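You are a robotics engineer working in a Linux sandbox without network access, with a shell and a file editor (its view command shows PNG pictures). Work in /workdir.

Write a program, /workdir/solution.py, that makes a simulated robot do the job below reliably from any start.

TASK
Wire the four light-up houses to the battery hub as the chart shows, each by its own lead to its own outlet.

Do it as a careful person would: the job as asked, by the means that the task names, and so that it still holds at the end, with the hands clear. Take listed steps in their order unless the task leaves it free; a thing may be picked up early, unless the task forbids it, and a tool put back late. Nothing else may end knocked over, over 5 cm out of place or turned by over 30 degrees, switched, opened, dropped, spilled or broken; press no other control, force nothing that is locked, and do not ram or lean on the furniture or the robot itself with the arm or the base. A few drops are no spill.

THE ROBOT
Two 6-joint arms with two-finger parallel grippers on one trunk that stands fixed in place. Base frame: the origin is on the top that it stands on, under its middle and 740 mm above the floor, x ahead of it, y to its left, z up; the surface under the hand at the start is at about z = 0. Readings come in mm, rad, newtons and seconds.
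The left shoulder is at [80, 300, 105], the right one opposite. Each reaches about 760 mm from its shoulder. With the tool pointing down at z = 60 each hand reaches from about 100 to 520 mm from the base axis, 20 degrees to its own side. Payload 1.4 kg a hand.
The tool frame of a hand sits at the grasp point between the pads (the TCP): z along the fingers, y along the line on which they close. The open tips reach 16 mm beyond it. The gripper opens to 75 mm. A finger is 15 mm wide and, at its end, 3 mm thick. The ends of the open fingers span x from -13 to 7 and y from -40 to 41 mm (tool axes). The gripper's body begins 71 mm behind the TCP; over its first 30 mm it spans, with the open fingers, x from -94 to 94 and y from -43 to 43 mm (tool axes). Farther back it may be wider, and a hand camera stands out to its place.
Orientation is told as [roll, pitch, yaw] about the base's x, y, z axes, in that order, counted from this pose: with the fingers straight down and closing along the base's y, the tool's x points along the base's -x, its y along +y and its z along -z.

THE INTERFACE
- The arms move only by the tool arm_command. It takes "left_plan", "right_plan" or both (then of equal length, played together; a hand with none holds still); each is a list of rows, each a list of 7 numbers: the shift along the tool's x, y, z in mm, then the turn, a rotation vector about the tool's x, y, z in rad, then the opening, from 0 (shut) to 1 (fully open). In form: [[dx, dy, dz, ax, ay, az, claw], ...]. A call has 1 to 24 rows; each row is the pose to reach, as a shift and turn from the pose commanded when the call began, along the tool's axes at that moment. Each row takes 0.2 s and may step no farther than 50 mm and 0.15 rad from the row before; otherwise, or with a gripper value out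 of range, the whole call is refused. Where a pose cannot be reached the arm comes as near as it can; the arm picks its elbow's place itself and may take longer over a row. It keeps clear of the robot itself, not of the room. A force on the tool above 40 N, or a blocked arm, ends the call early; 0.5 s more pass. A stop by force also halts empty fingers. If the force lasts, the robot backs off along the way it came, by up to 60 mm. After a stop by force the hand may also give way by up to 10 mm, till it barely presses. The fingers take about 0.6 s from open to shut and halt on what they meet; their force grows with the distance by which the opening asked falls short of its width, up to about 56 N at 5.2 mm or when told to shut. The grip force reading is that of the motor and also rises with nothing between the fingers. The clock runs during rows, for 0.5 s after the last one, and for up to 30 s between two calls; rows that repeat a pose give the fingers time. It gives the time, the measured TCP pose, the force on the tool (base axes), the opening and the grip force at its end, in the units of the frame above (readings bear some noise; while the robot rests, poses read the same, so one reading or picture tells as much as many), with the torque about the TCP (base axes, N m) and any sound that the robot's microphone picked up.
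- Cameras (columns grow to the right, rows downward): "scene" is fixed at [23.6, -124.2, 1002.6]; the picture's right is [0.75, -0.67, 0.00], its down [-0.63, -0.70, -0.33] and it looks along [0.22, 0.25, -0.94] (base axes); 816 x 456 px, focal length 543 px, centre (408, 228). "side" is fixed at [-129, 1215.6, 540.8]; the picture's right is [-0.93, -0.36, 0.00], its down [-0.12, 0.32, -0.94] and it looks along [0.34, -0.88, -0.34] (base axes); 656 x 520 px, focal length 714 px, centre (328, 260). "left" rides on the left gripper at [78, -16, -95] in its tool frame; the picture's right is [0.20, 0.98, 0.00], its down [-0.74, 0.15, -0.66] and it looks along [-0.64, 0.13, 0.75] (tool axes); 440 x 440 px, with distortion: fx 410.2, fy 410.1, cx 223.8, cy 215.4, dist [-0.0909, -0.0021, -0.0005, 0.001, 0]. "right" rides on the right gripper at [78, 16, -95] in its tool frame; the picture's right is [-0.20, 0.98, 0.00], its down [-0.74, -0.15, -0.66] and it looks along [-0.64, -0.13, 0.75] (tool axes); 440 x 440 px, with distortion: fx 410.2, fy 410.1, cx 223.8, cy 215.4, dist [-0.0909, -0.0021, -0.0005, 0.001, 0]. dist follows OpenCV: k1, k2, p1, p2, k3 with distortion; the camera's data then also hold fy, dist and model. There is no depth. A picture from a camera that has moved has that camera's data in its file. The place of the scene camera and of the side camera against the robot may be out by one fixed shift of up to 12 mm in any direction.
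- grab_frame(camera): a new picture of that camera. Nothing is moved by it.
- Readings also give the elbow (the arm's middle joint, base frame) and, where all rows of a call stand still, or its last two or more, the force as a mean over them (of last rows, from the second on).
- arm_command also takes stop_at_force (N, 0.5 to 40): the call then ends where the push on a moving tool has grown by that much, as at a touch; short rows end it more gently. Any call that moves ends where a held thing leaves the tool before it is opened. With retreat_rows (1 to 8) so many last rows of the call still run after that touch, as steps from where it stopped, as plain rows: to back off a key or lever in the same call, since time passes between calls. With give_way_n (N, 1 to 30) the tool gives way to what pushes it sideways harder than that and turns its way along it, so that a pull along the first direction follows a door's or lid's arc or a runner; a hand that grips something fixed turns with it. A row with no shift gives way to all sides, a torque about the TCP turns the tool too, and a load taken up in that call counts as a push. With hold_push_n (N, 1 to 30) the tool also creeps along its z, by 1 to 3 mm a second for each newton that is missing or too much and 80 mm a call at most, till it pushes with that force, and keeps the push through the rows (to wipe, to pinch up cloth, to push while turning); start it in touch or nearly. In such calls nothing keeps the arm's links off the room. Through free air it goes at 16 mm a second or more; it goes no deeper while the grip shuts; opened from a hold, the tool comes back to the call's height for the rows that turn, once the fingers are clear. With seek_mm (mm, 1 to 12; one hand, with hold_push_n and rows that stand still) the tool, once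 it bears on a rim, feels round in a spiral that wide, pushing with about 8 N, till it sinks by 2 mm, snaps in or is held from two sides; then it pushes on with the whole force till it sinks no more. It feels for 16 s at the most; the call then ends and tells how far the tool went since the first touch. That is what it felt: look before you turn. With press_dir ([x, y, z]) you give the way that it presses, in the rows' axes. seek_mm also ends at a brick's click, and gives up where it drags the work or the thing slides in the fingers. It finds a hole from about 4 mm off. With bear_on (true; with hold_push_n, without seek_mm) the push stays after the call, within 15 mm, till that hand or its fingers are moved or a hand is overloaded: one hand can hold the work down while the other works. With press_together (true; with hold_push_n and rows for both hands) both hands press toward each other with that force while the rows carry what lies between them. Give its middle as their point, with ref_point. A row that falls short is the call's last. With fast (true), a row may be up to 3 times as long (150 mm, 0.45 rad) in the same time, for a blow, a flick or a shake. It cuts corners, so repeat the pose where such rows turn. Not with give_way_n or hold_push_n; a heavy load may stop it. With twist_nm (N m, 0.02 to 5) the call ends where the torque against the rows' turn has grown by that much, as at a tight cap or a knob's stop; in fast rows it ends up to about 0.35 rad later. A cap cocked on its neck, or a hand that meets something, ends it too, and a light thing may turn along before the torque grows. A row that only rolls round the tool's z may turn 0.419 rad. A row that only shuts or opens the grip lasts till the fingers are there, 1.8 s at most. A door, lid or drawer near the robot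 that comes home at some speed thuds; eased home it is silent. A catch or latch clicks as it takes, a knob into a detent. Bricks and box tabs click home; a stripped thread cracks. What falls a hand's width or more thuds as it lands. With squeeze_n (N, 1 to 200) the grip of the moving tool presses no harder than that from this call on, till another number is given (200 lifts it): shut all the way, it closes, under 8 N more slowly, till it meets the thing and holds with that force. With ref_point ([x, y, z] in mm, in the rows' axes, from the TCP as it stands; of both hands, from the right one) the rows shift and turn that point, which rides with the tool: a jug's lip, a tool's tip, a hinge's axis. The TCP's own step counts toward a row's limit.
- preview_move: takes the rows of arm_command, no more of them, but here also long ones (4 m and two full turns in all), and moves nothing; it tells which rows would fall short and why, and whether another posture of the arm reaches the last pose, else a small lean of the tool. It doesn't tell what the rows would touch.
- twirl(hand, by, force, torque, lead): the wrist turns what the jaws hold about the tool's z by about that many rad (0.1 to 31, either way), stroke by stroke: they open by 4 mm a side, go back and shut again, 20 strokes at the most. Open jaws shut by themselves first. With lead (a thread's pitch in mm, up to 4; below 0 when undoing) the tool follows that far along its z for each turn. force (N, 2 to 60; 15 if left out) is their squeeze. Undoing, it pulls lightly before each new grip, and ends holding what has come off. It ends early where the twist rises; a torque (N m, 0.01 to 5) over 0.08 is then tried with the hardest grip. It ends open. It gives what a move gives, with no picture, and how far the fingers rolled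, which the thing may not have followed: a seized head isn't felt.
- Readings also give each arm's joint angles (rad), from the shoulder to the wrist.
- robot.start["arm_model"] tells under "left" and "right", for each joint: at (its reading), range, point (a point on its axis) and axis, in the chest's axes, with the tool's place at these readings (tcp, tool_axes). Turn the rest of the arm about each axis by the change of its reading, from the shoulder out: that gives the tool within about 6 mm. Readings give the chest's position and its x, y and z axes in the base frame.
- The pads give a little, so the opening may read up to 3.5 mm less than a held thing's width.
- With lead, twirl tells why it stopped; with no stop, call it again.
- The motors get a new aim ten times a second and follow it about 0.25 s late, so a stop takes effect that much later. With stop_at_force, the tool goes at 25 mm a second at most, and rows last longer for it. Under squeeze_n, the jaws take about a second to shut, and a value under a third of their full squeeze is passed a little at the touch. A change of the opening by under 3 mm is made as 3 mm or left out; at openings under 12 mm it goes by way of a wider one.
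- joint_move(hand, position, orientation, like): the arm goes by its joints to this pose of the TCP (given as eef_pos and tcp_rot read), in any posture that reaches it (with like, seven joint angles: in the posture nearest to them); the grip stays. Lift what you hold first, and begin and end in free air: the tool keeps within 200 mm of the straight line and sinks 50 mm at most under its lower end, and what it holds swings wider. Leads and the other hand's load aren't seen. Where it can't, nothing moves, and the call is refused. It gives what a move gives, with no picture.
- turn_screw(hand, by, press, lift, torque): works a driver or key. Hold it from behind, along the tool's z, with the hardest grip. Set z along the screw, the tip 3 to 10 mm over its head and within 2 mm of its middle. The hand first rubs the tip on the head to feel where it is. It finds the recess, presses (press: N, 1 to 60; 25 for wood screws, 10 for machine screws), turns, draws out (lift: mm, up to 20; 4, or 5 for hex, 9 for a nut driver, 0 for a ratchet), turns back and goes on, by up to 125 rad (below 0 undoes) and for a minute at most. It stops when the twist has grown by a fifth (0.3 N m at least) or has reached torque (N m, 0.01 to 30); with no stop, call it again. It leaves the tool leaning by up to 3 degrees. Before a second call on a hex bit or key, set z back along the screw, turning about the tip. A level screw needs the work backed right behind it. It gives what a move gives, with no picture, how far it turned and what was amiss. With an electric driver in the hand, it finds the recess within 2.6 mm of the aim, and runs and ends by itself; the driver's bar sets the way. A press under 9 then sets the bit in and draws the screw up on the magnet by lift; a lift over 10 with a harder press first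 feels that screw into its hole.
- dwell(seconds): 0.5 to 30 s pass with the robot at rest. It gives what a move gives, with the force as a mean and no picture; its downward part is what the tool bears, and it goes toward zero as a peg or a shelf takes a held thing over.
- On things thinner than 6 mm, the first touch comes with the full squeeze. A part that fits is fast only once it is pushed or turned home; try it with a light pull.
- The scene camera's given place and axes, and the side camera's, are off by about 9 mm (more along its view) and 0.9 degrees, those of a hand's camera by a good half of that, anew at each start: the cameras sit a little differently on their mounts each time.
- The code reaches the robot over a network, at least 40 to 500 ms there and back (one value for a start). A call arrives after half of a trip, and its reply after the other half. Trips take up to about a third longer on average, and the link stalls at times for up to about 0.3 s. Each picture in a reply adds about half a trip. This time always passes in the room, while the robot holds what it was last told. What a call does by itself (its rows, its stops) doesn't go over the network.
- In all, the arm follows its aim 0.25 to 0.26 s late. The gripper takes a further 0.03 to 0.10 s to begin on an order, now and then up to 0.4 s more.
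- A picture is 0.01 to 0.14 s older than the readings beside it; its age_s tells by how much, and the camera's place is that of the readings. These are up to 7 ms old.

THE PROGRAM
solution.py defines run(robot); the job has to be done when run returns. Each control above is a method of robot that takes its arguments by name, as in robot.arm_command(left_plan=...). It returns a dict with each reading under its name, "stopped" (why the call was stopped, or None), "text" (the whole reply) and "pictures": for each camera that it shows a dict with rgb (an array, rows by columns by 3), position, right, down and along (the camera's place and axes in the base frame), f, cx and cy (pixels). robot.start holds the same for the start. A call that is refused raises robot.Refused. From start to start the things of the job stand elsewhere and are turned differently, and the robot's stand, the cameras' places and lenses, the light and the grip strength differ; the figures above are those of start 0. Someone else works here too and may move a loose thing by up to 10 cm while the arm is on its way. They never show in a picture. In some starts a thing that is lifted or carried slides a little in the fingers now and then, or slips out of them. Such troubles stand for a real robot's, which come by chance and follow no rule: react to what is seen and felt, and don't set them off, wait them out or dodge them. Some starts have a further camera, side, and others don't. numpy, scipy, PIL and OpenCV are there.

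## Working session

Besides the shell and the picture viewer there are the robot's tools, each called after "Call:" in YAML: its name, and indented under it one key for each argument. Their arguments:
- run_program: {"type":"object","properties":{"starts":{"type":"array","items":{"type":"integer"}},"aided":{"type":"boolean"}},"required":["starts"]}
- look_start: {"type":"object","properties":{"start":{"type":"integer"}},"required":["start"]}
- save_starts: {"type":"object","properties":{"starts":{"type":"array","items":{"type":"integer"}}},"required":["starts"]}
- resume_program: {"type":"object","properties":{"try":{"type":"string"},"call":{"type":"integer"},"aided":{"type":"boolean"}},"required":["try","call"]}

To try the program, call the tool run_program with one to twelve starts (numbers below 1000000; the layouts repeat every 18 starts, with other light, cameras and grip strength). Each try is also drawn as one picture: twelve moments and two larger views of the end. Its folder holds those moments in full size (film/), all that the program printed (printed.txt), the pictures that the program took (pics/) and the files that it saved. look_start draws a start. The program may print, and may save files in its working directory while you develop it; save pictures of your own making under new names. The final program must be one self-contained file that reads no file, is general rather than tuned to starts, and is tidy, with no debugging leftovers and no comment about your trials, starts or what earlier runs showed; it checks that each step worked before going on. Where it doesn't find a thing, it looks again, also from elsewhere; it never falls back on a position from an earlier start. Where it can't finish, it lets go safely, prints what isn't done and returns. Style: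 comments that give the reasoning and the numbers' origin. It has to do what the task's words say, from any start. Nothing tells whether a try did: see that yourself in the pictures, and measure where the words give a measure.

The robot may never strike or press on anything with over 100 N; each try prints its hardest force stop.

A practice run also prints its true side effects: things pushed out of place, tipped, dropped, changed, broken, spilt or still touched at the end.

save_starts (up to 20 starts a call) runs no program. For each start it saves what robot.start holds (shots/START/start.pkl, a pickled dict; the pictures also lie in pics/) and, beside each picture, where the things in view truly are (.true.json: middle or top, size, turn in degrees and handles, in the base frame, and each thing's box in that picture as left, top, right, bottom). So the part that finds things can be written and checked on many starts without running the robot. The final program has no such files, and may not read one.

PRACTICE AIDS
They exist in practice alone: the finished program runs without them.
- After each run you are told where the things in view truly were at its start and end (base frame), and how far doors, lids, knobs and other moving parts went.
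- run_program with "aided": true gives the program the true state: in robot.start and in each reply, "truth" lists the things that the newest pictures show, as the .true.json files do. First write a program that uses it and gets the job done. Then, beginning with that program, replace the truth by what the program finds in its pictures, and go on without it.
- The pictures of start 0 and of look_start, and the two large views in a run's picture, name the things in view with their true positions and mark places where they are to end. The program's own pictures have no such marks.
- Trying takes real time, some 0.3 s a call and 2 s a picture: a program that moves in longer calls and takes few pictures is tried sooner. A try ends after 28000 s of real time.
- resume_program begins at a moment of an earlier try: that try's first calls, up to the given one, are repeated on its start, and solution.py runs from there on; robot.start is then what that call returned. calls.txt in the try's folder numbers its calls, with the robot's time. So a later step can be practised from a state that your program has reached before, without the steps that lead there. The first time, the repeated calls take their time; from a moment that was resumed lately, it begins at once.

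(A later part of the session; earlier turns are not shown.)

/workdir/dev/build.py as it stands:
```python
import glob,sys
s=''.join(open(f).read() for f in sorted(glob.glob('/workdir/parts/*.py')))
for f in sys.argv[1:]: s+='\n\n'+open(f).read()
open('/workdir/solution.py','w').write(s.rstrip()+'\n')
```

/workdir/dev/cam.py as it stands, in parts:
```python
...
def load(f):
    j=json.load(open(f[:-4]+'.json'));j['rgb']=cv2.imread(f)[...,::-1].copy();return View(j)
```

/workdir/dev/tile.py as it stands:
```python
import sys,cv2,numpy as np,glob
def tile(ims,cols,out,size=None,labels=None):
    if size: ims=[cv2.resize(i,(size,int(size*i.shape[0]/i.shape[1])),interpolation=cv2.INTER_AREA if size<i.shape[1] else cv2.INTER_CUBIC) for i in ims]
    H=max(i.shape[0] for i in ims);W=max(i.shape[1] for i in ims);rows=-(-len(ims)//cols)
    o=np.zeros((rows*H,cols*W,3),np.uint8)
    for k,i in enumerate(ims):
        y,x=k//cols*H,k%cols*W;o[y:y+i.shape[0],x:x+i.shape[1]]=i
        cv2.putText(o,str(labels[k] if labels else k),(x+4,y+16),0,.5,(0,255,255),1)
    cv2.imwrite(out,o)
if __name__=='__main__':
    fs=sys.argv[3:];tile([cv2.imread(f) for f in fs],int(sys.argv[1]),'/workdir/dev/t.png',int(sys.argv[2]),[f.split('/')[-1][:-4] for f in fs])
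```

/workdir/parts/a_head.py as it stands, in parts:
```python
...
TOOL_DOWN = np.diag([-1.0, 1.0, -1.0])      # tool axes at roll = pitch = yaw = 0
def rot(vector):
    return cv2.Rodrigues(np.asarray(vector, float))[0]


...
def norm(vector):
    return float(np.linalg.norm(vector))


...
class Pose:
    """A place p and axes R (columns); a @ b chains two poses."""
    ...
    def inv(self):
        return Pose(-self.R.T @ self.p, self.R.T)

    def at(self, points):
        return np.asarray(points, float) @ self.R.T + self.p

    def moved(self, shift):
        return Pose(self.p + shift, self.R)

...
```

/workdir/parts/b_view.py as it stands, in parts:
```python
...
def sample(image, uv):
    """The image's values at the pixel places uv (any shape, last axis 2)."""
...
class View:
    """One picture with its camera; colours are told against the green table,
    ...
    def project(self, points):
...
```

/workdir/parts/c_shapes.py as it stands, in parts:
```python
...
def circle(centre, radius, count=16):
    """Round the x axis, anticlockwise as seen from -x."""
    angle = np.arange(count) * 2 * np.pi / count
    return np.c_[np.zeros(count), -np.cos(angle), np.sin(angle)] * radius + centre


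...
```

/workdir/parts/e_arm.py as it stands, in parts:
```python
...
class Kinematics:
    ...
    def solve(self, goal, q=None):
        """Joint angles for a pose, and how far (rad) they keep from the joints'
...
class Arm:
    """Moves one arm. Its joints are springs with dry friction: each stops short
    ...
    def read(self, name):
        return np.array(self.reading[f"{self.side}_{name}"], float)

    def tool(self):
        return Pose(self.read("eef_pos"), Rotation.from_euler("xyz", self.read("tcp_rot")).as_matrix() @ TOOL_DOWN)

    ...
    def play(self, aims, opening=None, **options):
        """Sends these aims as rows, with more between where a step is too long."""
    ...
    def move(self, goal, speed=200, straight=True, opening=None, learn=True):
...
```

View /workdir/dev/t.png

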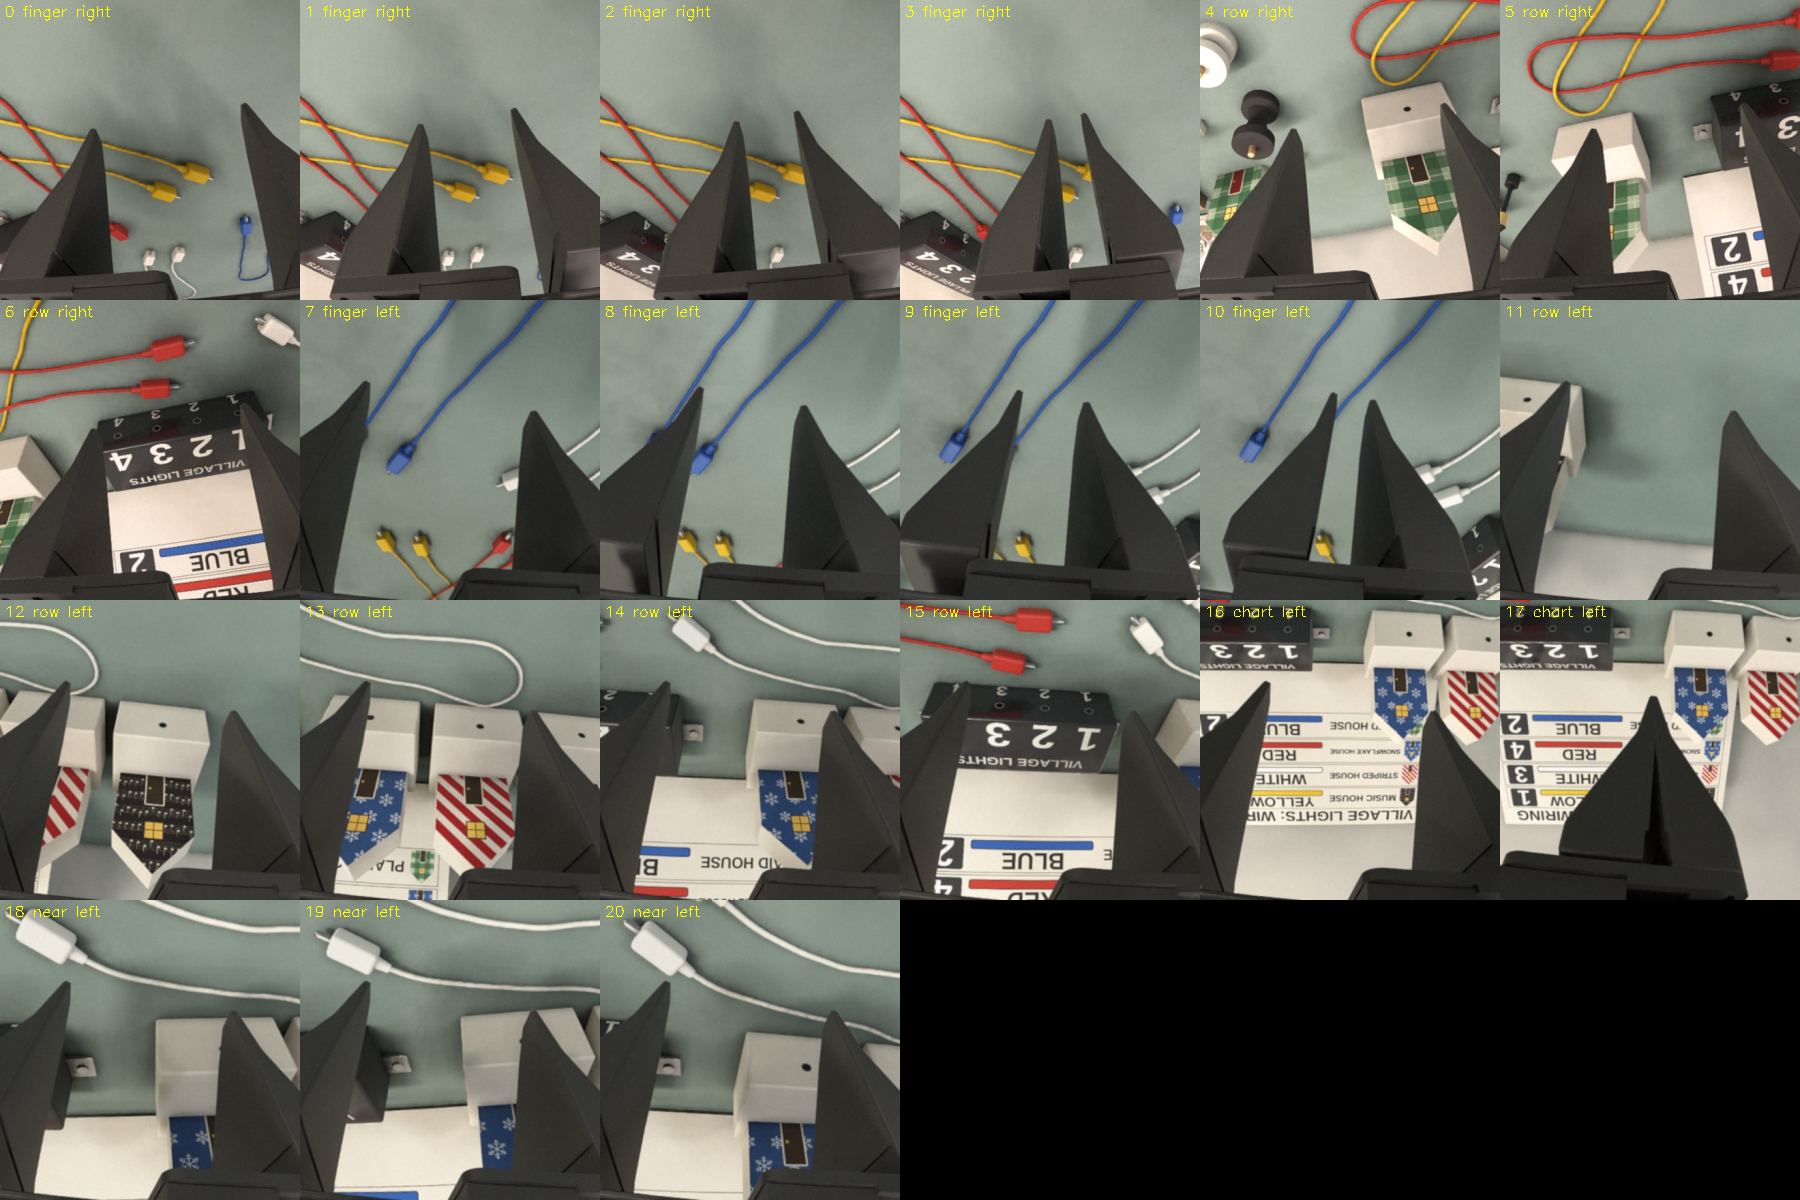

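```bash
cd /workdir && cat > dev/x_collect.py <<'E'
import pickle
def hand_pose(p,heading,tilt): return Pose(p,rot(Z*heading)@rot(-Y*tilt)@TOOL_DOWN)
def run(robot):
    np.set_printoptions(suppress=True,precision=1,linewidth=170)
    pics=[];A={s:Arm(robot,s) for s in ('left','right')}
    truth=robot.start['truth'];truth=truth['things'] if isinstance(truth,dict) else truth
    plugs=[t for t in truth if 'plug' in t['name']]
    def pic(a,tag):
        r=robot.grab_frame(camera=a.side);pics.append(dict(r['pictures'][a.side],tag=tag,side=a.side,mount=(a.mount.p,a.mount.R),width=float(a.read('grip_width')),truth=r.get('truth'),read=a.reading,plugs=plugs))
    for s,sg in (('right',-1),('left',1)):
        a=A[s]
        a.move(hand_pose([370,sg*293,150],0,.1))
        a.move(hand_pose([170,sg*170,100],-sg*1.9,0),straight=False)
        for w in (75,55,35,15):
            a.play([a.aim]*4,w);pic(a,'finger')
        a.move(hand_pose([230,sg*230,170],-sg*.3,.1),straight=False,opening=75)
        if s=='right':
            for y in (-200,-100,0):
                a.move(hand_pose([350,y,130],0,.15),straight=False);pic(a,'row')
            a.move(hand_pose([230,-380,170],-.4,.1),straight=False)
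    a=A['left']
    for y in (400,300,200,100,0):
        a.move(hand_pose([350,y,130],0,.15),straight=False);pic(a,'row')
    for t in plugs:
        c=np.array(t['centre'])
        if c[0]>330 or c[1]<-20: continue
        try:
            a.move(hand_pose([c[0],c[1],45],-.6,.15),straight=False);pic(a,'plug')
        except Trouble as e: print(e)
    pickle.dump(pics,open('pics.pkl','wb'))
E
python3 dev/build.py dev/x_collect.py; python3 - <<'E'
import pickle
P=pickle.load(open('/workdir/runs/007_start1/pics.pkl','rb'))
print(type(P[0]['truth']),str(P[0]['truth'])[:300]); print(P[0].keys())
E
```

```text
<class 'list'> [{'name': 'yellow lead', 'centre': [330.0, -153.0, 3.0], 'corners': [[276.0, -60.0, 8.0], [232.0, -70.0, 8.0], [388.0, -235.0, 5.0], [415.0, -208.0, 3.0]], 'top_z': 8.0}, {'name': 'yellow plug', 'centre': [220.0, -53.0, 8.0], 'size': [15.0, 15.0, 46.0], 'yaw': -140.0, 'tilt': 90, 'foot_top_z': [0.0,
dict_keys(['position', 'right', 'down', 'along', 'f', 'cx', 'cy', 'fy', 'dist', 'model', 'age_s', 'rgb', 'tag', 'side', 'mount', 'width', 'truth', 'read'])
```

Call:
run_program:
  starts: [3,5,6,7,8]
  aided: true

```text
start 3: the program ran to its end; ended at 80 s after 51 calls; force stops 0; side effects: none; picture: runs/008_start3/film.png
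truly, at the start (base frame, mm): yellow lead middle [180.0, -104.0, 2.0]; yellow plug middle [237.0, 32.0, 8.0], turned -125.0 degrees; yellow plug middle [267.0, -5.0, 8.0], turned -103.0 degrees; white lead middle [312.0, 206.0, 3.0]; white plug middle [315.0, 62.0, 8.0], turned -82.0 degrees; white plug middle [356.0, 84.0, 8.0], turned -73.0 degrees; red lead middle [361.0, -146.0, 2.0]; red plug middle [322.0, -3.0, 8.0], turned -77.0 degrees; red plug middle [367.0, -14.0, 8.0], turned -93.0 degrees; blue lead middle [283.0, 344.0, 2.0]; blue plug middle [244.0, 201.0, 8.0], turned -100.0 degrees; blue plug middle [290.0, 212.0, 8.0], turned -116.0 degrees; tall turned pedestal middle [405.0, -355.0, 36.0], turned 0.0 degrees; lamp post middle [490.0, -348.0, 41.0], turned 0.0 degrees; short turned pedestal middle [330.0, -365.0, 26.0], turned 0.0 degrees; gold deer middle [410.0, -442.0, 28.0], turned -95.0 degrees
truly, at the end (base frame, mm): yellow lead middle [180.0, -104.0, 2.0]; yellow plug middle [237.0, 32.0, 8.0], turned -125.0 degrees; yellow plug middle [267.0, -5.0, 8.0], turned -103.0 degrees; white lead middle [312.0, 206.0, 3.0]; white plug middle [315.0, 62.0, 8.0], turned -82.0 degrees; white plug middle [356.0, 84.0, 8.0], turned -73.0 degrees; red lead middle [361.0, -146.0, 2.0]; red plug middle [322.0, -3.0, 8.0], turned -77.0 degrees; red plug middle [367.0, -14.0, 8.0], turned -93.0 degrees; blue lead middle [283.0, 344.0, 2.0]; blue plug middle [244.0, 201.0, 8.0], turned -100.0 degrees; blue plug middle [290.0, 212.0, 8.0], turned -116.0 degrees; snow roof middle [252.0, -395.0, 24.0], turned -87.0 degrees; short turned pedestal middle [330.0, -365.0, 26.0], turned 0.0 degrees; short turned pedestal middle [330.0, -442.0, 26.0],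 turned 0.0 degrees; checked village house middle [250.0, -532.0, 53.0], turned -91.0 degrees

start 5: the program ran to its end; ended at 65 s after 47 calls; force stops 0; side effects: none; picture: runs/008_start5/film.png
truly, at the start (base frame, mm): yellow lead middle [283.0, -59.0, 2.0]; yellow plug middle [321.0, 83.0, 8.0], turned -117.0 degrees; yellow plug middle [355.0, 51.0, 8.0], turned -95.0 degrees; white lead middle [350.0, 310.0, 2.0]; white plug middle [308.0, 169.0, 8.0], turned -112.0 degrees; white plug middle [354.0, 178.0, 8.0], turned -95.0 degrees; red lead middle [348.0, -256.0, 2.0]; red plug middle [335.0, -119.0, 8.0], turned -96.0 degrees; red plug middle [381.0, -130.0, 8.0], turned -89.0 degrees; blue lead middle [236.0, 222.0, 2.0]; blue plug middle [151.0, 101.0, 8.0], turned -120.0 degrees; blue plug middle [198.0, 96.0, 8.0], turned -123.0 degrees; tall turned pedestal middle [405.0, -355.0, 36.0], turned 0.0 degrees; lamp post middle [490.0, -348.0, 41.0], turned 0.0 degrees; short turned pedestal middle [330.0, -365.0, 26.0], turned 0.0 degrees; gold deer middle [410.0, -442.0, 28.0], turned -95.0 degrees
truly, at the end (base frame, mm): yellow lead middle [283.0, -59.0, 2.0]; yellow plug middle [321.0, 83.0, 8.0], turned -117.0 degrees; yellow plug middle [355.0, 51.0, 8.0], turned -95.0 degrees; white lead middle [350.0, 310.0, 2.0]; white plug middle [308.0, 169.0, 8.0], turned -112.0 degrees; white plug middle [354.0, 178.0, 8.0], turned -95.0 degrees; red lead middle [348.0, -256.0, 2.0]; red plug middle [335.0, -119.0, 8.0], turned -96.0 degrees; red plug middle [381.0, -130.0, 8.0], turned -89.0 degrees; blue lead middle [236.0, 222.0, 2.0]; blue plug middle [151.0, 101.0, 8.0], turned -120.0 degrees; blue plug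 middle [198.0, 96.0, 8.0], turned -123.0 degrees; snow roof middle [252.0, -395.0, 24.0], turned -87.0 degrees; short turned pedestal middle [330.0, -365.0, 26.0], turned 0.0 degrees; short turned pedestal middle [330.0, -442.0, 26.0], turned 0.0 degrees; checked village house middle [250.0, -532.0, 53.0], turned -91.0 degrees

start 6: the program ran to its end; ended at 71 s after 43 calls; force stops 0; side effects: none; picture: runs/008_start6/film.png
truly, at the start (base frame, mm): yellow lead middle [313.0, -120.0, 3.0]; yellow plug middle [333.0, 23.0, 8.0], turned -68.0 degrees; yellow plug middle [374.0, 0.0, 8.0], turned 24.0 degrees; white lead middle [388.0, 266.0, 2.0]; white plug middle [338.0, 137.0, 8.0], turned -118.0 degrees; white plug middle [384.0, 131.0, 8.0], turned -125.0 degrees; red lead middle [366.0, -199.0, 2.0]; red plug middle [322.0, -58.0, 8.0], turned 89.0 degrees; red plug middle [368.0, -67.0, 8.0], turned -89.0 degrees; blue lead middle [217.0, 313.0, 2.0]; blue plug middle [250.0, 169.0, 8.0], turned -72.0 degrees; blue plug middle [286.0, 200.0, 8.0], turned -74.0 degrees; tall turned pedestal middle [405.0, -355.0, 36.0], turned 0.0 degrees; lamp post middle [490.0, -348.0, 41.0], turned 0.0 degrees; short turned pedestal middle [330.0, -365.0, 26.0], turned 0.0 degrees; gold deer middle [410.0, -442.0, 28.0], turned -95.0 degrees
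truly, at the end (base frame, mm): yellow lead middle [313.0, -120.0, 3.0]; yellow plug middle [333.0, 23.0, 8.0], turned -68.0 degrees; yellow plug middle [374.0, 0.0, 8.0], turned 24.0 degrees; white lead middle [388.0, 266.0, 2.0]; white plug middle [338.0, 137.0, 8.0], turned -118.0 degrees; white plug middle [384.0, 131.0, 8.0], turned -125.0 degrees; red lead middle [366.0, -199.0, 2.0]; red plug middle [322.0, -58.0, 8.0], turned 89.0 degrees; red plug middle [368.0, -67.0, 8.0], turned -89.0 degrees; blue lead middle [217.0, 313.0, 2.0]; blue plug middle [250.0, 169.0, 8.0], turned -72.0 degrees; blue plug middle [286.0, 200.0, 8.0], turned -74.0 degrees; snow roof middle [252.0, -395.0, 24.0], turned -87.0 degrees; short turned pedestal middle [330.0, -365.0, 26.0], turned 0.0 degrees; short turned pedestal middle [330.0, -442.0, 26.0], turned 0.0 degrees; checked village house middle [250.0, -532.0, 53.0], turned -91.0 degrees

start 7: the program ran to its end; ended at 65 s after 47 calls; force stops 0; side effects: none; picture: runs/008_start7/film.png
truly, at the start (base frame, mm): yellow lead middle [233.0, -113.0, 2.0]; yellow plug middle [209.0, 33.0, 8.0], turned -93.0 degrees; yellow plug middle [253.0, 17.0, 8.0], turned -71.0 degrees; white lead middle [353.0, 255.0, 2.0]; white plug middle [353.0, 108.0, 8.0], turned -95.0 degrees; white plug middle [394.0, 130.0, 8.0], turned -79.0 degrees; red lead middle [371.0, -164.0, 2.0]; red plug middle [351.0, -18.0, 8.0], turned -85.0 degrees; red plug middle [395.0, -34.0, 8.0], turned -101.0 degrees; blue lead middle [262.0, 298.0, 2.0]; blue plug middle [247.0, 151.0, 8.0], turned -91.0 degrees; blue plug middle [290.0, 169.0, 8.0], turned -94.0 degrees; tall turned pedestal middle [405.0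, -355.0, 36.0], turned 0.0 degrees; lamp post middle [490.0, -348.0, 41.0], turned 0.0 degrees; short turned pedestal middle [330.0, -365.0, 26.0], turned 0.0 degrees; gold deer middle [410.0, -442.0, 28.0], turned -95.0 degrees
truly, at the end (base frame, mm): yellow lead middle [233.0, -113.0, 2.0]; yellow plug middle [209.0, 33.0, 8.0], turned -93.0 degrees; yellow plug middle [253.0, 17.0, 8.0], turned -71.0 degrees; white lead middle [353.0, 255.0, 2.0]; white plug middle [353.0, 108.0, 8.0], turned -95.0 degrees; white plug middle [394.0, 130.0, 8.0], turned -79.0 degrees; red lead middle [371.0, -164.0, 2.0]; red plug middle [351.0, -18.0, 8.0], turned -85.0 degrees; red plug middle [395.0, -34.0, 8.0], turned -101.0 degrees; blue lead middle [262.0, 298.0, 2.0]; blue plug middle [247.0, 151.0, 8.0], turned -91.0 degrees; blue plug middle [290.0, 169.0, 8.0], turned -94.0 degrees; snow roof middle [252.0, -395.0, 24.0], turned -87.0 degrees; short turned pedestal middle [330.0, -365.0, 26.0], turned 0.0 degrees; short turned pedestal middle [330.0, -442.0, 26.0], turned 0.0 degrees; checked village house middle [250.0, -532.0, 53.0], turned -91.0 degrees

start 8: the program ran to its end; ended at 65 s after 47 calls; force stops 0; side effects: none; picture: runs/008_start8/film.png
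truly, at the start (base frame, mm): yellow lead middle [161.0, -213.0, 2.0]; yellow plug middle [200.0, -71.0, 8.0], turned -117.0 degrees; yellow plug middle [234.0, -103.0, 8.0], turned -96.0 degrees; white lead middle [268.0, 216.0, 4.0]; white plug middle [265.0, 67.0, 8.0], turned 43.0 degrees; white plug middle [308.0, 93.0, 8.0], turned -78.0 degrees; red lead middle [336.0, -217.0, 2.0]; red plug middle [327.0, -70.0, 8.0], turned -89.0 degrees; red plug middle [369.0, -89.0, 8.0], turned -105.0 degrees; blue lead middle [289.0, 257.0, 3.0]; blue plug middle [189.0, 146.0, 8.0], turned 41.0 degrees; blue plug middle [237.0, 139.0, 8.0], turned -96.0 degrees; tall turned pedestal middle [405.0, -355.0, 36.0], turned 0.0 degrees; lamp post middle [490.0, -348.0, 41.0], turned 0.0 degrees; short turned pedestal middle [330.0, -365.0, 26.0], turned 0.0 degrees; gold deer middle [410.0, -442.0, 28.0], turned -95.0 degrees
truly, at the end (base frame, mm): yellow lead middle [161.0, -213.0, 2.0]; yellow plug middle [200.0, -71.0, 8.0], turned -117.0 degrees; yellow plug middle [234.0, -103.0, 8.0], turned -96.0 degrees; white lead middle [268.0, 216.0, 4.0]; white plug middle [265.0, 67.0, 8.0], turned 43.0 degrees; white plug middle [308.0, 93.0, 8.0], turned -78.0 degrees; red lead middle [336.0, -217.0, 2.0]; red plug middle [327.0, -70.0, 8.0], turned -89.0 degrees; red plug middle [369.0, -89.0, 8.0], turned -105.0 degrees; blue lead middle [289.0, 257.0, 3.0]; blue plug middle [189.0, 146.0, 8.0], turned 41.0 degrees; blue plug middle [237.0, 139.0, 8.0], turned -96.0 degrees; snow roof middle [252.0, -395.0, 24.0], turned -87.0 degrees; short turned pedestal middle [330.0, -365.0, 26.0], turned 0.0 degrees; short turned pedestal middle [330.0, -442.0, 26.0],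 turned 0.0 degrees; checked village house middle [250.0, -532.0, 53.0], turned -91.0 degrees
```

```bash
cd /workdir && cat >> dev/lib.py <<'E'
def load_run(pattern,tag=None):
    out=[]
    for f in sorted(glob.glob('/workdir/runs/'+pattern+'/pics.pkl')):
        for p in pickle.load(open(f,'rb')):
            p['run']=f.split('/')[-2]
            if tag is None or p['tag']==tag: out.append(p)
    return out
def view_of(p,delta=None):
    v=View(p);v.tool=v.pose@Pose(*p['mount']).inv();v.width=p['width']
    if delta is not None: v.pose=v.pose.moved(v.tool.R@delta)
    return v
E
python3 - <<'E'
exec(open('/workdir/dev/lib.py').read())
P=load_run('008*','finger');print(len(P),[round(p['width'],1) for p in P[:8]])
g=lambda p:(255*(p['rgb'][...,::-1]/255.)**.5).astype(np.uint8)[100:]
tile([g(P[i]) for i in (12,14,15,11)],2,'dev/t.png',880)
E
```

```text
40 [75.0, 55.0, 35.0, 15.0, 75.0, 55.0, 35.0, 15.0]
```

View /workdir/dev/t.png

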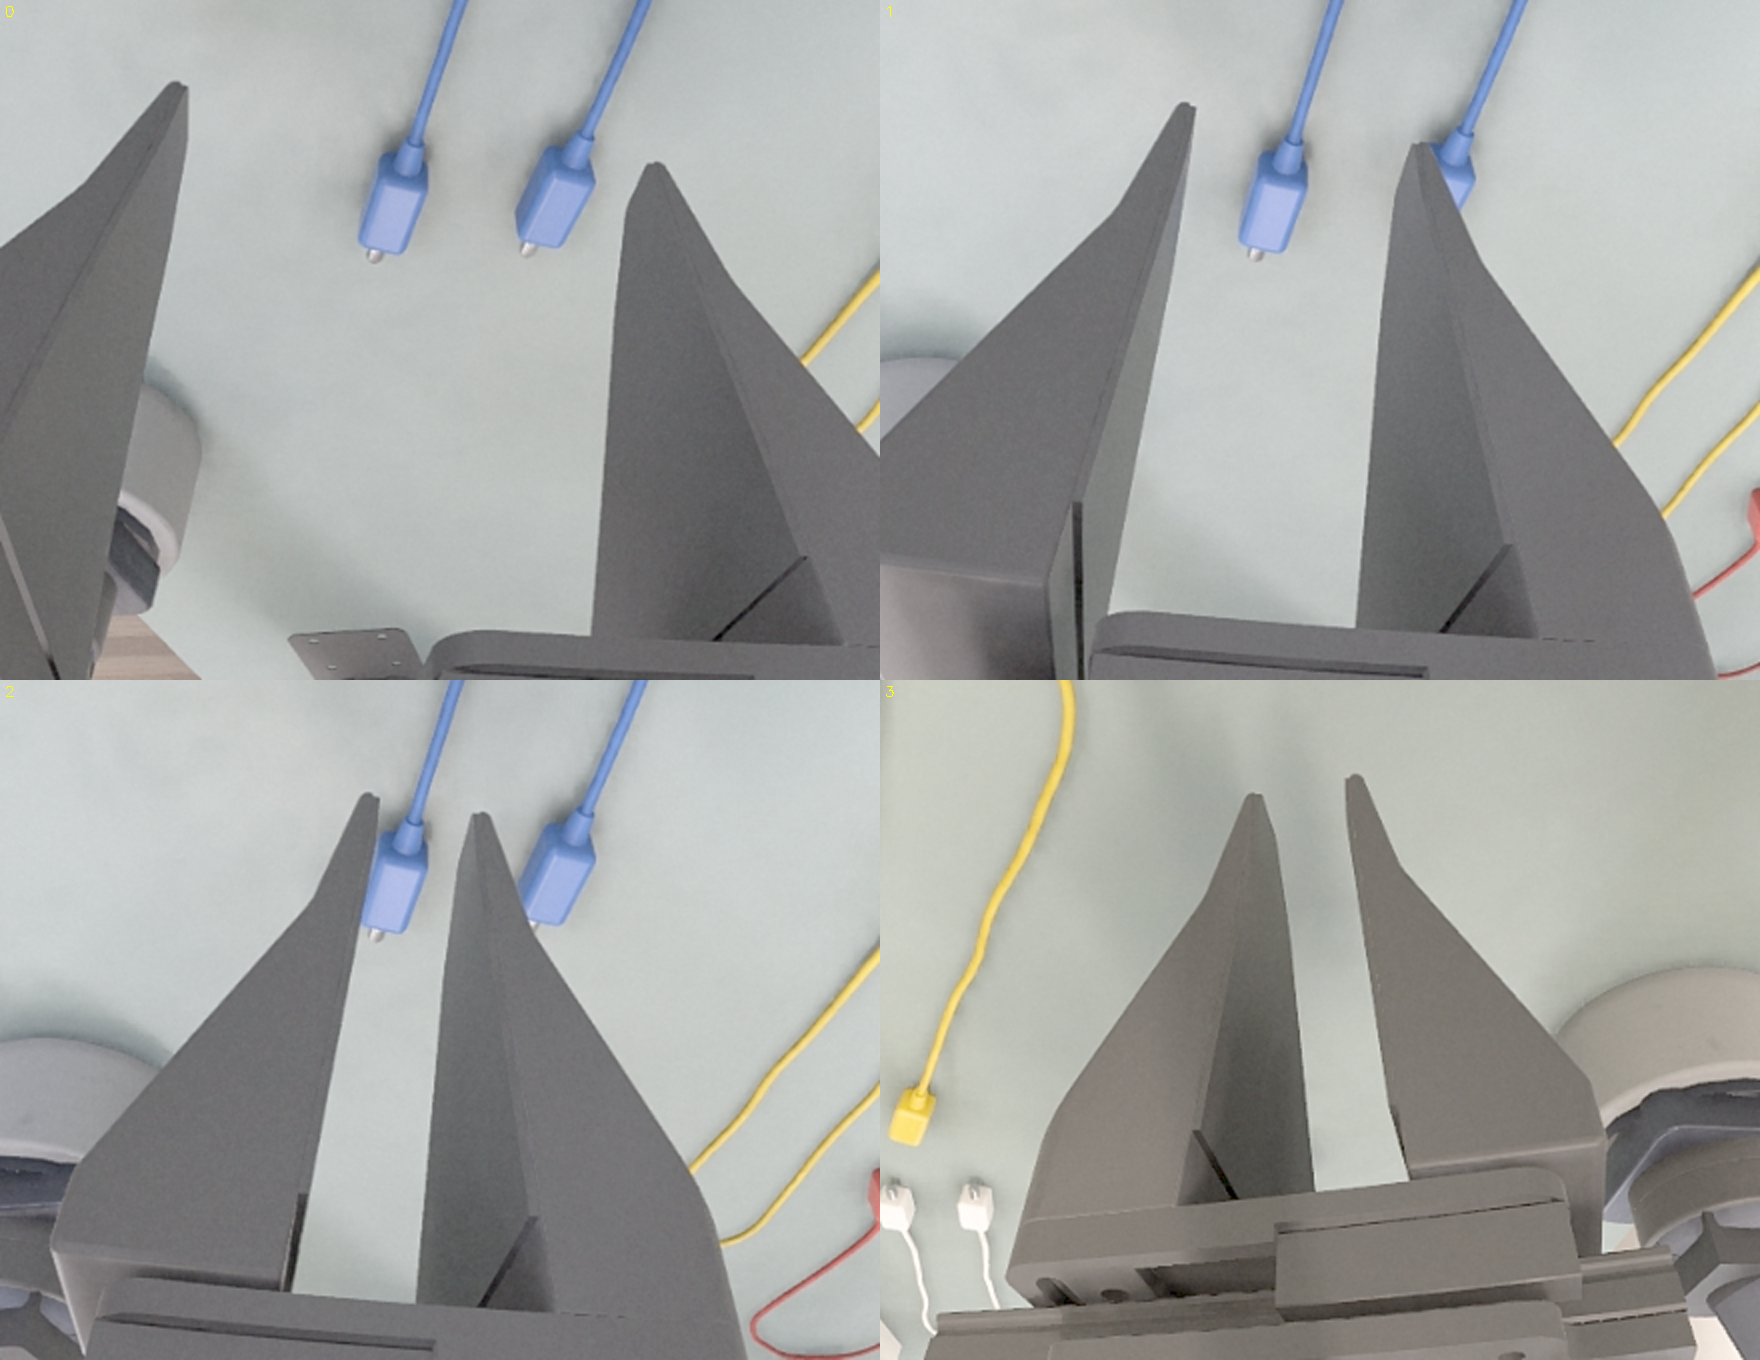

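```bash
cd /workdir && cat > dev/cal3.py <<'E'
exec(open('/workdir/dev/lib.py').read())
from scipy.optimize import least_squares
P=load_run('00[78]*','finger')
names=dict(xn=7,ut=2.3,zt=16,zt0=15,xf=2,xk=-3,zk=9,xkn=7,uk=7.5,zkn=-8,xr=-42,zr=-42,xs=7,us=23,zs=-46,xb=7,ub=26,zb=-57,u0=0.0,xi=7,ur=0.0)
def parts(m,width):
    f=(m['zkn']-m['zk'])/(m['zr']-m['zk']);xm=m['xk']+f*(m['xr']-m['xk']);u0=m['u0'];um=u0+f*(m['ur']-u0)
    mid=[(m['xkn'],u0,m['zkn']),(m['xkn'],m['uk'],m['zkn']),(xm,um,m['zkn'])]
    tip=[(m['xn'],u0,m['zt0']),(m['xn'],m['ut']*.5,m['zt']),(m['xn'],m['ut'],m['zt0']),(m['xf'],u0,m['zt0']),(m['xk'],u0,m['zk'])]+mid
    root=mid+[(m['xs'],m['us'],m['zs']),(m['xb'],m['ub'],m['zb']),(m['xi'],u0,m['zb']),(m['xr'],m['ur'],m['zr'])]
    return [(np.array(p,float)+Y*width/2)*[1,s,1] for p in (tip,root) for s in (-1,1)]
def contour(v):
    g=cv2.GaussianBlur(v.rgb.mean(2),(0,0),.7);dx,dy=cv2.Sobel(g,-1,1,0)/8,cv2.Sobel(g,-1,0,1)/8;mag=np.hypot(dx,dy)
    e=cv2.Canny(np.clip(g,0,255).astype(np.uint8),60,100,L2gradient=True);r,c=np.nonzero(e);uv=np.c_[c,r].astype(float);n=np.c_[dx[r,c],dy[r,c]]/mag[r,c,None]
    a,b,cc=(sample(mag,uv+k*n) for k in (-1,0,1));uv+=n*np.clip((a-cc)/(2*(a-2*b+cc)-1e-9),-1,1)[:,None]
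    ins,out=sample(g,uv-4*n),sample(g,uv+4*n);k=(ins<70)&(out>80)&(out<160)&(uv[:,1]<385)&(uv[:,1]>110)&(uv[:,0]>3)&(uv[:,0]<436)&(sample(v.red,uv+4*n)<.05)&(abs(sample(v.red,uv-4*n)-.15)<.2)&(abs(sample(v.blue,uv-4*n))<.25)
    return uv[k]
def sd(v,pose,ps,uv):
    out=[]
    for p in ps:
        u=v.project(pose.at(p));h=u[cv2.convexHull(u.astype(np.float32),returnPoints=False)[:,0]]
        # subdivide for lens distortion
        V=p[cv2.convexHull(u.astype(np.float32),returnPoints=False)[:,0]];V=np.vstack([V[i]+(np.roll(V,-1,0)[i]-V[i])*t for i in range(len(V)) for t in (0,.33,.67)]);h=v.project(pose.at(V))
        d=np.roll(h,-1,0)-h;L=np.linalg.norm(d,axis=1)+1e-9;n=d[:,::-1]*[1,-1]/L[:,None];rel=uv[:,None]-h
        t=np.clip((rel*d).sum(2)/L**2,0,1);dist=np.linalg.norm(rel-t[...,None]*d,axis=2);j=dist.argmin(1);r=np.arange(len(uv))
        out.append(dist[r,j]*np.sign((rel[r,j]*n[j]).sum(1)))
    return np.min(out,0)
cams=sorted({(p['run'],p['side']) for p in P});items=[]
for p in P:
    v=view_of(p);items.append((cams.index((p['run'],p['side'])),v,contour(v)[::2]))
def pose_of(v,c): 
    R=rot(c[3:]/100);cam=v.tool.inv().at(v.pose.p)   # camera moved by (c[:3], R) about its centre -> tool appears moved inversely
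    return v.tool@(Pose(cam)@Pose(c[:3],R)@Pose(-cam)).inv()
keys=list(names);x0=np.array([names[k] for k in keys],float);C=np.zeros((len(cams),6));x=x0.copy()
sig=np.array([{'xn':.3,'zt':.3}.get(k,4) for k in keys])
def res_cam(i,x,c): 
    m=dict(zip(keys,x));return np.concatenate([sd(v,pose_of(v,c),parts(m,v.width),uv) for j,v,uv in items if j==i])
cs=np.array([3,3,3,.5,.5,.5])
for it,sc in enumerate([10,8,5,3,2,1.5,1,1,.7,.7,.7,.5,.5,.5]):
    n=len(keys);H=np.zeros((n+6*len(cams),)*2);b=np.zeros(len(H));al=[]
    for i in range(len(cams)):
        r=res_cam(i,x,C[i]);J=np.zeros((len(r),len(H)))
        if it>2:
            for k in range(n): J[:,k]=(res_cam(i,x+np.eye(n)[k]*.03,C[i])-r)/.03
        for k in range(6): J[:,n+6*i+k]=(res_cam(i,x,C[i]+np.eye(6)[k]*.02)-r)/.02
        J=np.clip(J,-10,10);w=1/(1+(r/sc)**2)**2/max(sc,.7)**2/4;H+=J.T@(J*w[:,None]);b+=J.T@(w*r);al.append(r)
    pr=np.r_[1/sig**2,np.tile(1/cs**2,len(cams))];st=-np.linalg.solve(H+np.diag(pr),b+pr*np.r_[x-x0,C.ravel()])
    x+=st[:n];C+=st[n:].reshape(-1,6);al=np.concatenate(al);print(it,np.median(abs(al)).round(3),(abs(al)<1).mean().round(3),flush=True)
m={k:round(float(v),2) for k,v in zip(keys,x)};print(m)
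for c,k in zip(C,cams): print(k,c)
print(C.mean(0),C.std(0));pickle.dump((m,dict(zip(cams,C))),open('dev/cal3.pkl','wb'))
ims=[]
for j,v,uv in [items[k] for k in (12,14,23,11)]:
    im=cv2.resize((255*(np.clip(v.rgb,0,255)[...,::-1]/255.)**.5).astype(np.uint8),None,fx=2,fy=2);r=sd(v,pose_of(v,C[j]),parts(m,v.width),uv)
    for q,e in zip(uv,r): cv2.circle(im,tuple((q*2+1).astype(int).tolist()),1,(0,255,0) if abs(e)<.6 else (0,0,255) if e>0 else (255,0,0),-1)
    ims.append(im[200:])
tile(ims,2,'dev/t.png')
E
time python3 dev/cal3.py
```

```text
0 13.905 0.02
1 9.266 0.071
2 4.788 0.156
3 3.976 0.218
4 2.954 0.318
5 2.326 0.368
6 1.946 0.406
7 1.685 0.438
8 1.493 0.457
9 1.411 0.465
10 1.305 0.476
11 1.298 0.48
12 1.313 0.478
13 1.147 0.489
{'xn': 8.08, 'ut': 2.91, 'zt': 16.0, 'zt0': 17.71, 'xf': -2.05, 'xk': -6.02, 'zk': 14.96, 'xkn': 8.24, 'uk': 7.54, 'zkn': -9.23, 'xr': -42.28, 'zr': -41.82, 'xs': 8.55, 'us': 22.57, 'zs': -46.05, 'xb': 2.51, 'ub': 28.36, 'zb': -52.71, 'u0': 0.06, 'xi': 2.5, 'ur': -0.66}
('007_start1', 'left') [-4.44  1.57  1.11 -0.69 -0.07  0.18]
('007_start1', 'right') [-2.85  0.03  0.72  0.   -0.02 -0.21]
('008_start3', 'left') [ 0.25 -2.24 -0.6  -0.06  1.    0.16]
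('008_start3', 'right') [ 2.08 -4.4   7.21 -0.49 -0.39  0.05]
('008_start5', 'left') [ 4.1   3.21  1.84 -1.12 -0.55 -0.16]
('008_start5', 'right') [  9.58   2.04 -13.88  -0.64  -0.34   0.36]
('008_start6', 'left') [-3.2  -3.74  4.61  0.71  0.01  0.08]
('008_start6', 'right') [ 1.41 -0.55 -3.13  0.12 -0.14 -0.14]
('008_start7', 'left') [ 0.02  4.17  7.42  0.29 -1.    0.04]
('008_start7', 'right') [-1.    3.04  1.97  0.15  0.22 -0.12]
('008_start8', 'left') [ 4.12 -2.38 -6.91  0.47  0.14  0.79]
('008_start8', 'right') [2.12 2.   0.65 1.27 0.33 0.19]
[ 1.02  0.23  0.08  0.   -0.07  0.1 ] [3.69 2.76 5.69 0.63 0.48 0.26]
real	0m48.377s
user	1m4.728s
sys	0m0.280s
```

View /workdir/dev/t.png

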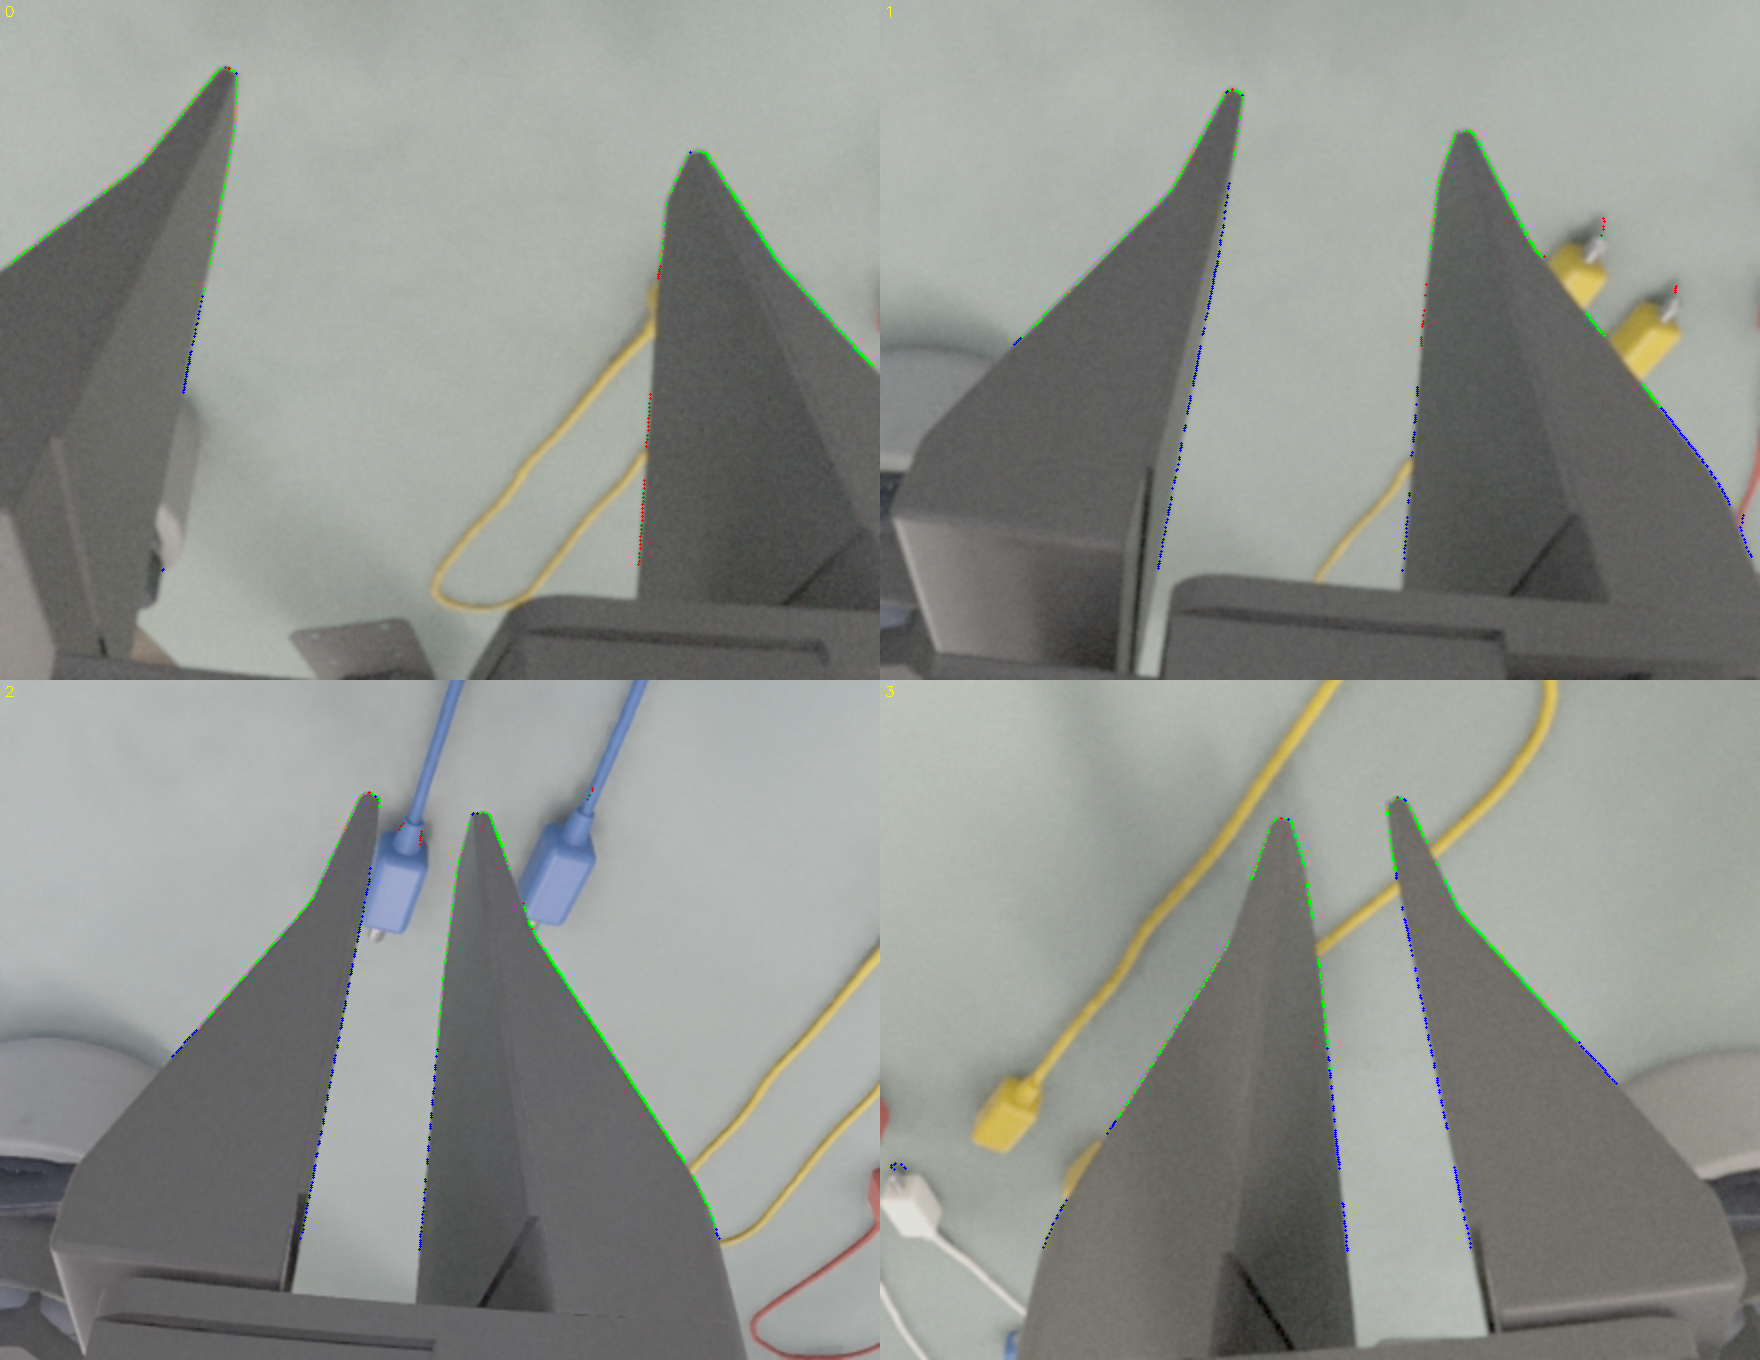

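```bash
cd /workdir && python3 - <<'E'
s=open('dev/cal3.py').read()
a=s.index('names=');b=s.index('def contour')
s=s[:a]+'''names=dict(xn=7,ut=2.8,zt=16,xf=-2,zf=16,xk=-6,zk=13,xkn=7,uk=7.5,zkn=-9.5,xr=-42,zr=-42,xs=7,us=23,zs=-46,xb=7,ub=26,zb=-57,u0=0.0,sl=2.0,ur=0.0)
def parts(m,width):
    f=(m['zkn']-m['zk'])/(m['zr']-m['zk']);xm=m['xk']+f*(m['xr']-m['xk']);u=lambda z:m['u0']+m['sl']*(16-z)/60
    mid=[(m['xkn'],u(m['zkn']),m['zkn']),(m['xkn'],m['uk'],m['zkn']),(xm,u(m['zkn'])+f*m['ur'],m['zkn'])]
    tip=[(m['xn'],u(16),m['zt']),(m['xn'],m['ut'],m['zt']),(m['xf'],u(16),m['zf']),(m['xk'],u(m['zk']),m['zk'])]+mid
    root=mid+[(m['xs'],m['us'],m['zs']),(m['xb'],m['ub'],m['zb']),(m['xb'],u(m['zb']),m['zb']),(m['xr'],u(m['zr'])+m['ur'],m['zr'])]
    return [(np.array(p,float)+Y*width/2)*[1,s,1] for p in (tip,root) for s in (-1,1)]
'''+s[b:]
s=s.replace("{'xn':.3,'zt':.3}","{'xn':2,'zt':2}").replace("[10,8,5,3,2,1.5,1,1,.7,.7,.7,.5,.5,.5]","[20,15,10,8,5,5,3,3,2,2,1.5,1,1,.7,.7,.7,.5,.5,.5]")
open('dev/cal3.py','w').write(s)
E
time python3 dev/cal3.py | tail -20
```

```text
13 0.242 0.714
14 0.232 0.716
15 0.224 0.716
16 0.219 0.719
17 0.217 0.718
18 0.212 0.724
{'xn': 9.74, 'ut': 2.88, 'zt': 16.36, 'xf': -0.3, 'zf': 16.26, 'xk': -7.65, 'zk': 11.39, 'xkn': 9.82, 'uk': 7.62, 'zkn': -10.72, 'xr': -44.09, 'zr': -34.81, 'xs': 9.87, 'us': 22.55, 'zs': -46.7, 'xb': 5.33, 'ub': 27.71, 'zb': -54.83, 'u0': -0.03, 'sl': 2.33, 'ur': -0.83}
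('007_start1', 'left') [-3.03  1.56 -0.11 -0.72  0.09  0.21]
('007_start1', 'right') [ 4.28 -2.93 -2.47  0.14  0.11  0.02]
('008_start3', 'left') [ 1.68 -2.1  -1.93  0.    1.19  0.26]
('008_start3', 'right') [ 3.49 -4.37  5.99 -0.48 -0.24  0.07]
('008_start5', 'left') [ 5.59  3.21  0.71 -1.14 -0.5  -0.14]
('008_start5', 'right') [ 11.07   2.03 -15.23  -0.64  -0.23   0.34]
('008_start6', 'left') [-0.29 -6.86  5.58 -0.37 -0.24 -0.35]
('008_start6', 'right') [ 3.56 -6.47  8.35  0.37 -0.05 -0.64]
('008_start7', 'left') [ 1.33  4.14  6.16  0.28 -0.74  0.01]
('008_start7', 'right') [ 6.22  7.86 -6.64  0.19  0.65 -0.04]
('008_start8', 'left') [ 5.59 -2.31 -8.23  0.51  0.26  0.85]
('008_start8', 'right') [ 3.67  2.07 -0.77  1.34  0.41  0.2 ]
[ 3.6  -0.35 -0.72 -0.04  0.06  0.07] [3.4  4.33 6.6  0.64 0.5  0.35]
real	1m3.978s
user	1m26.565s
sys	0m0.191s
```

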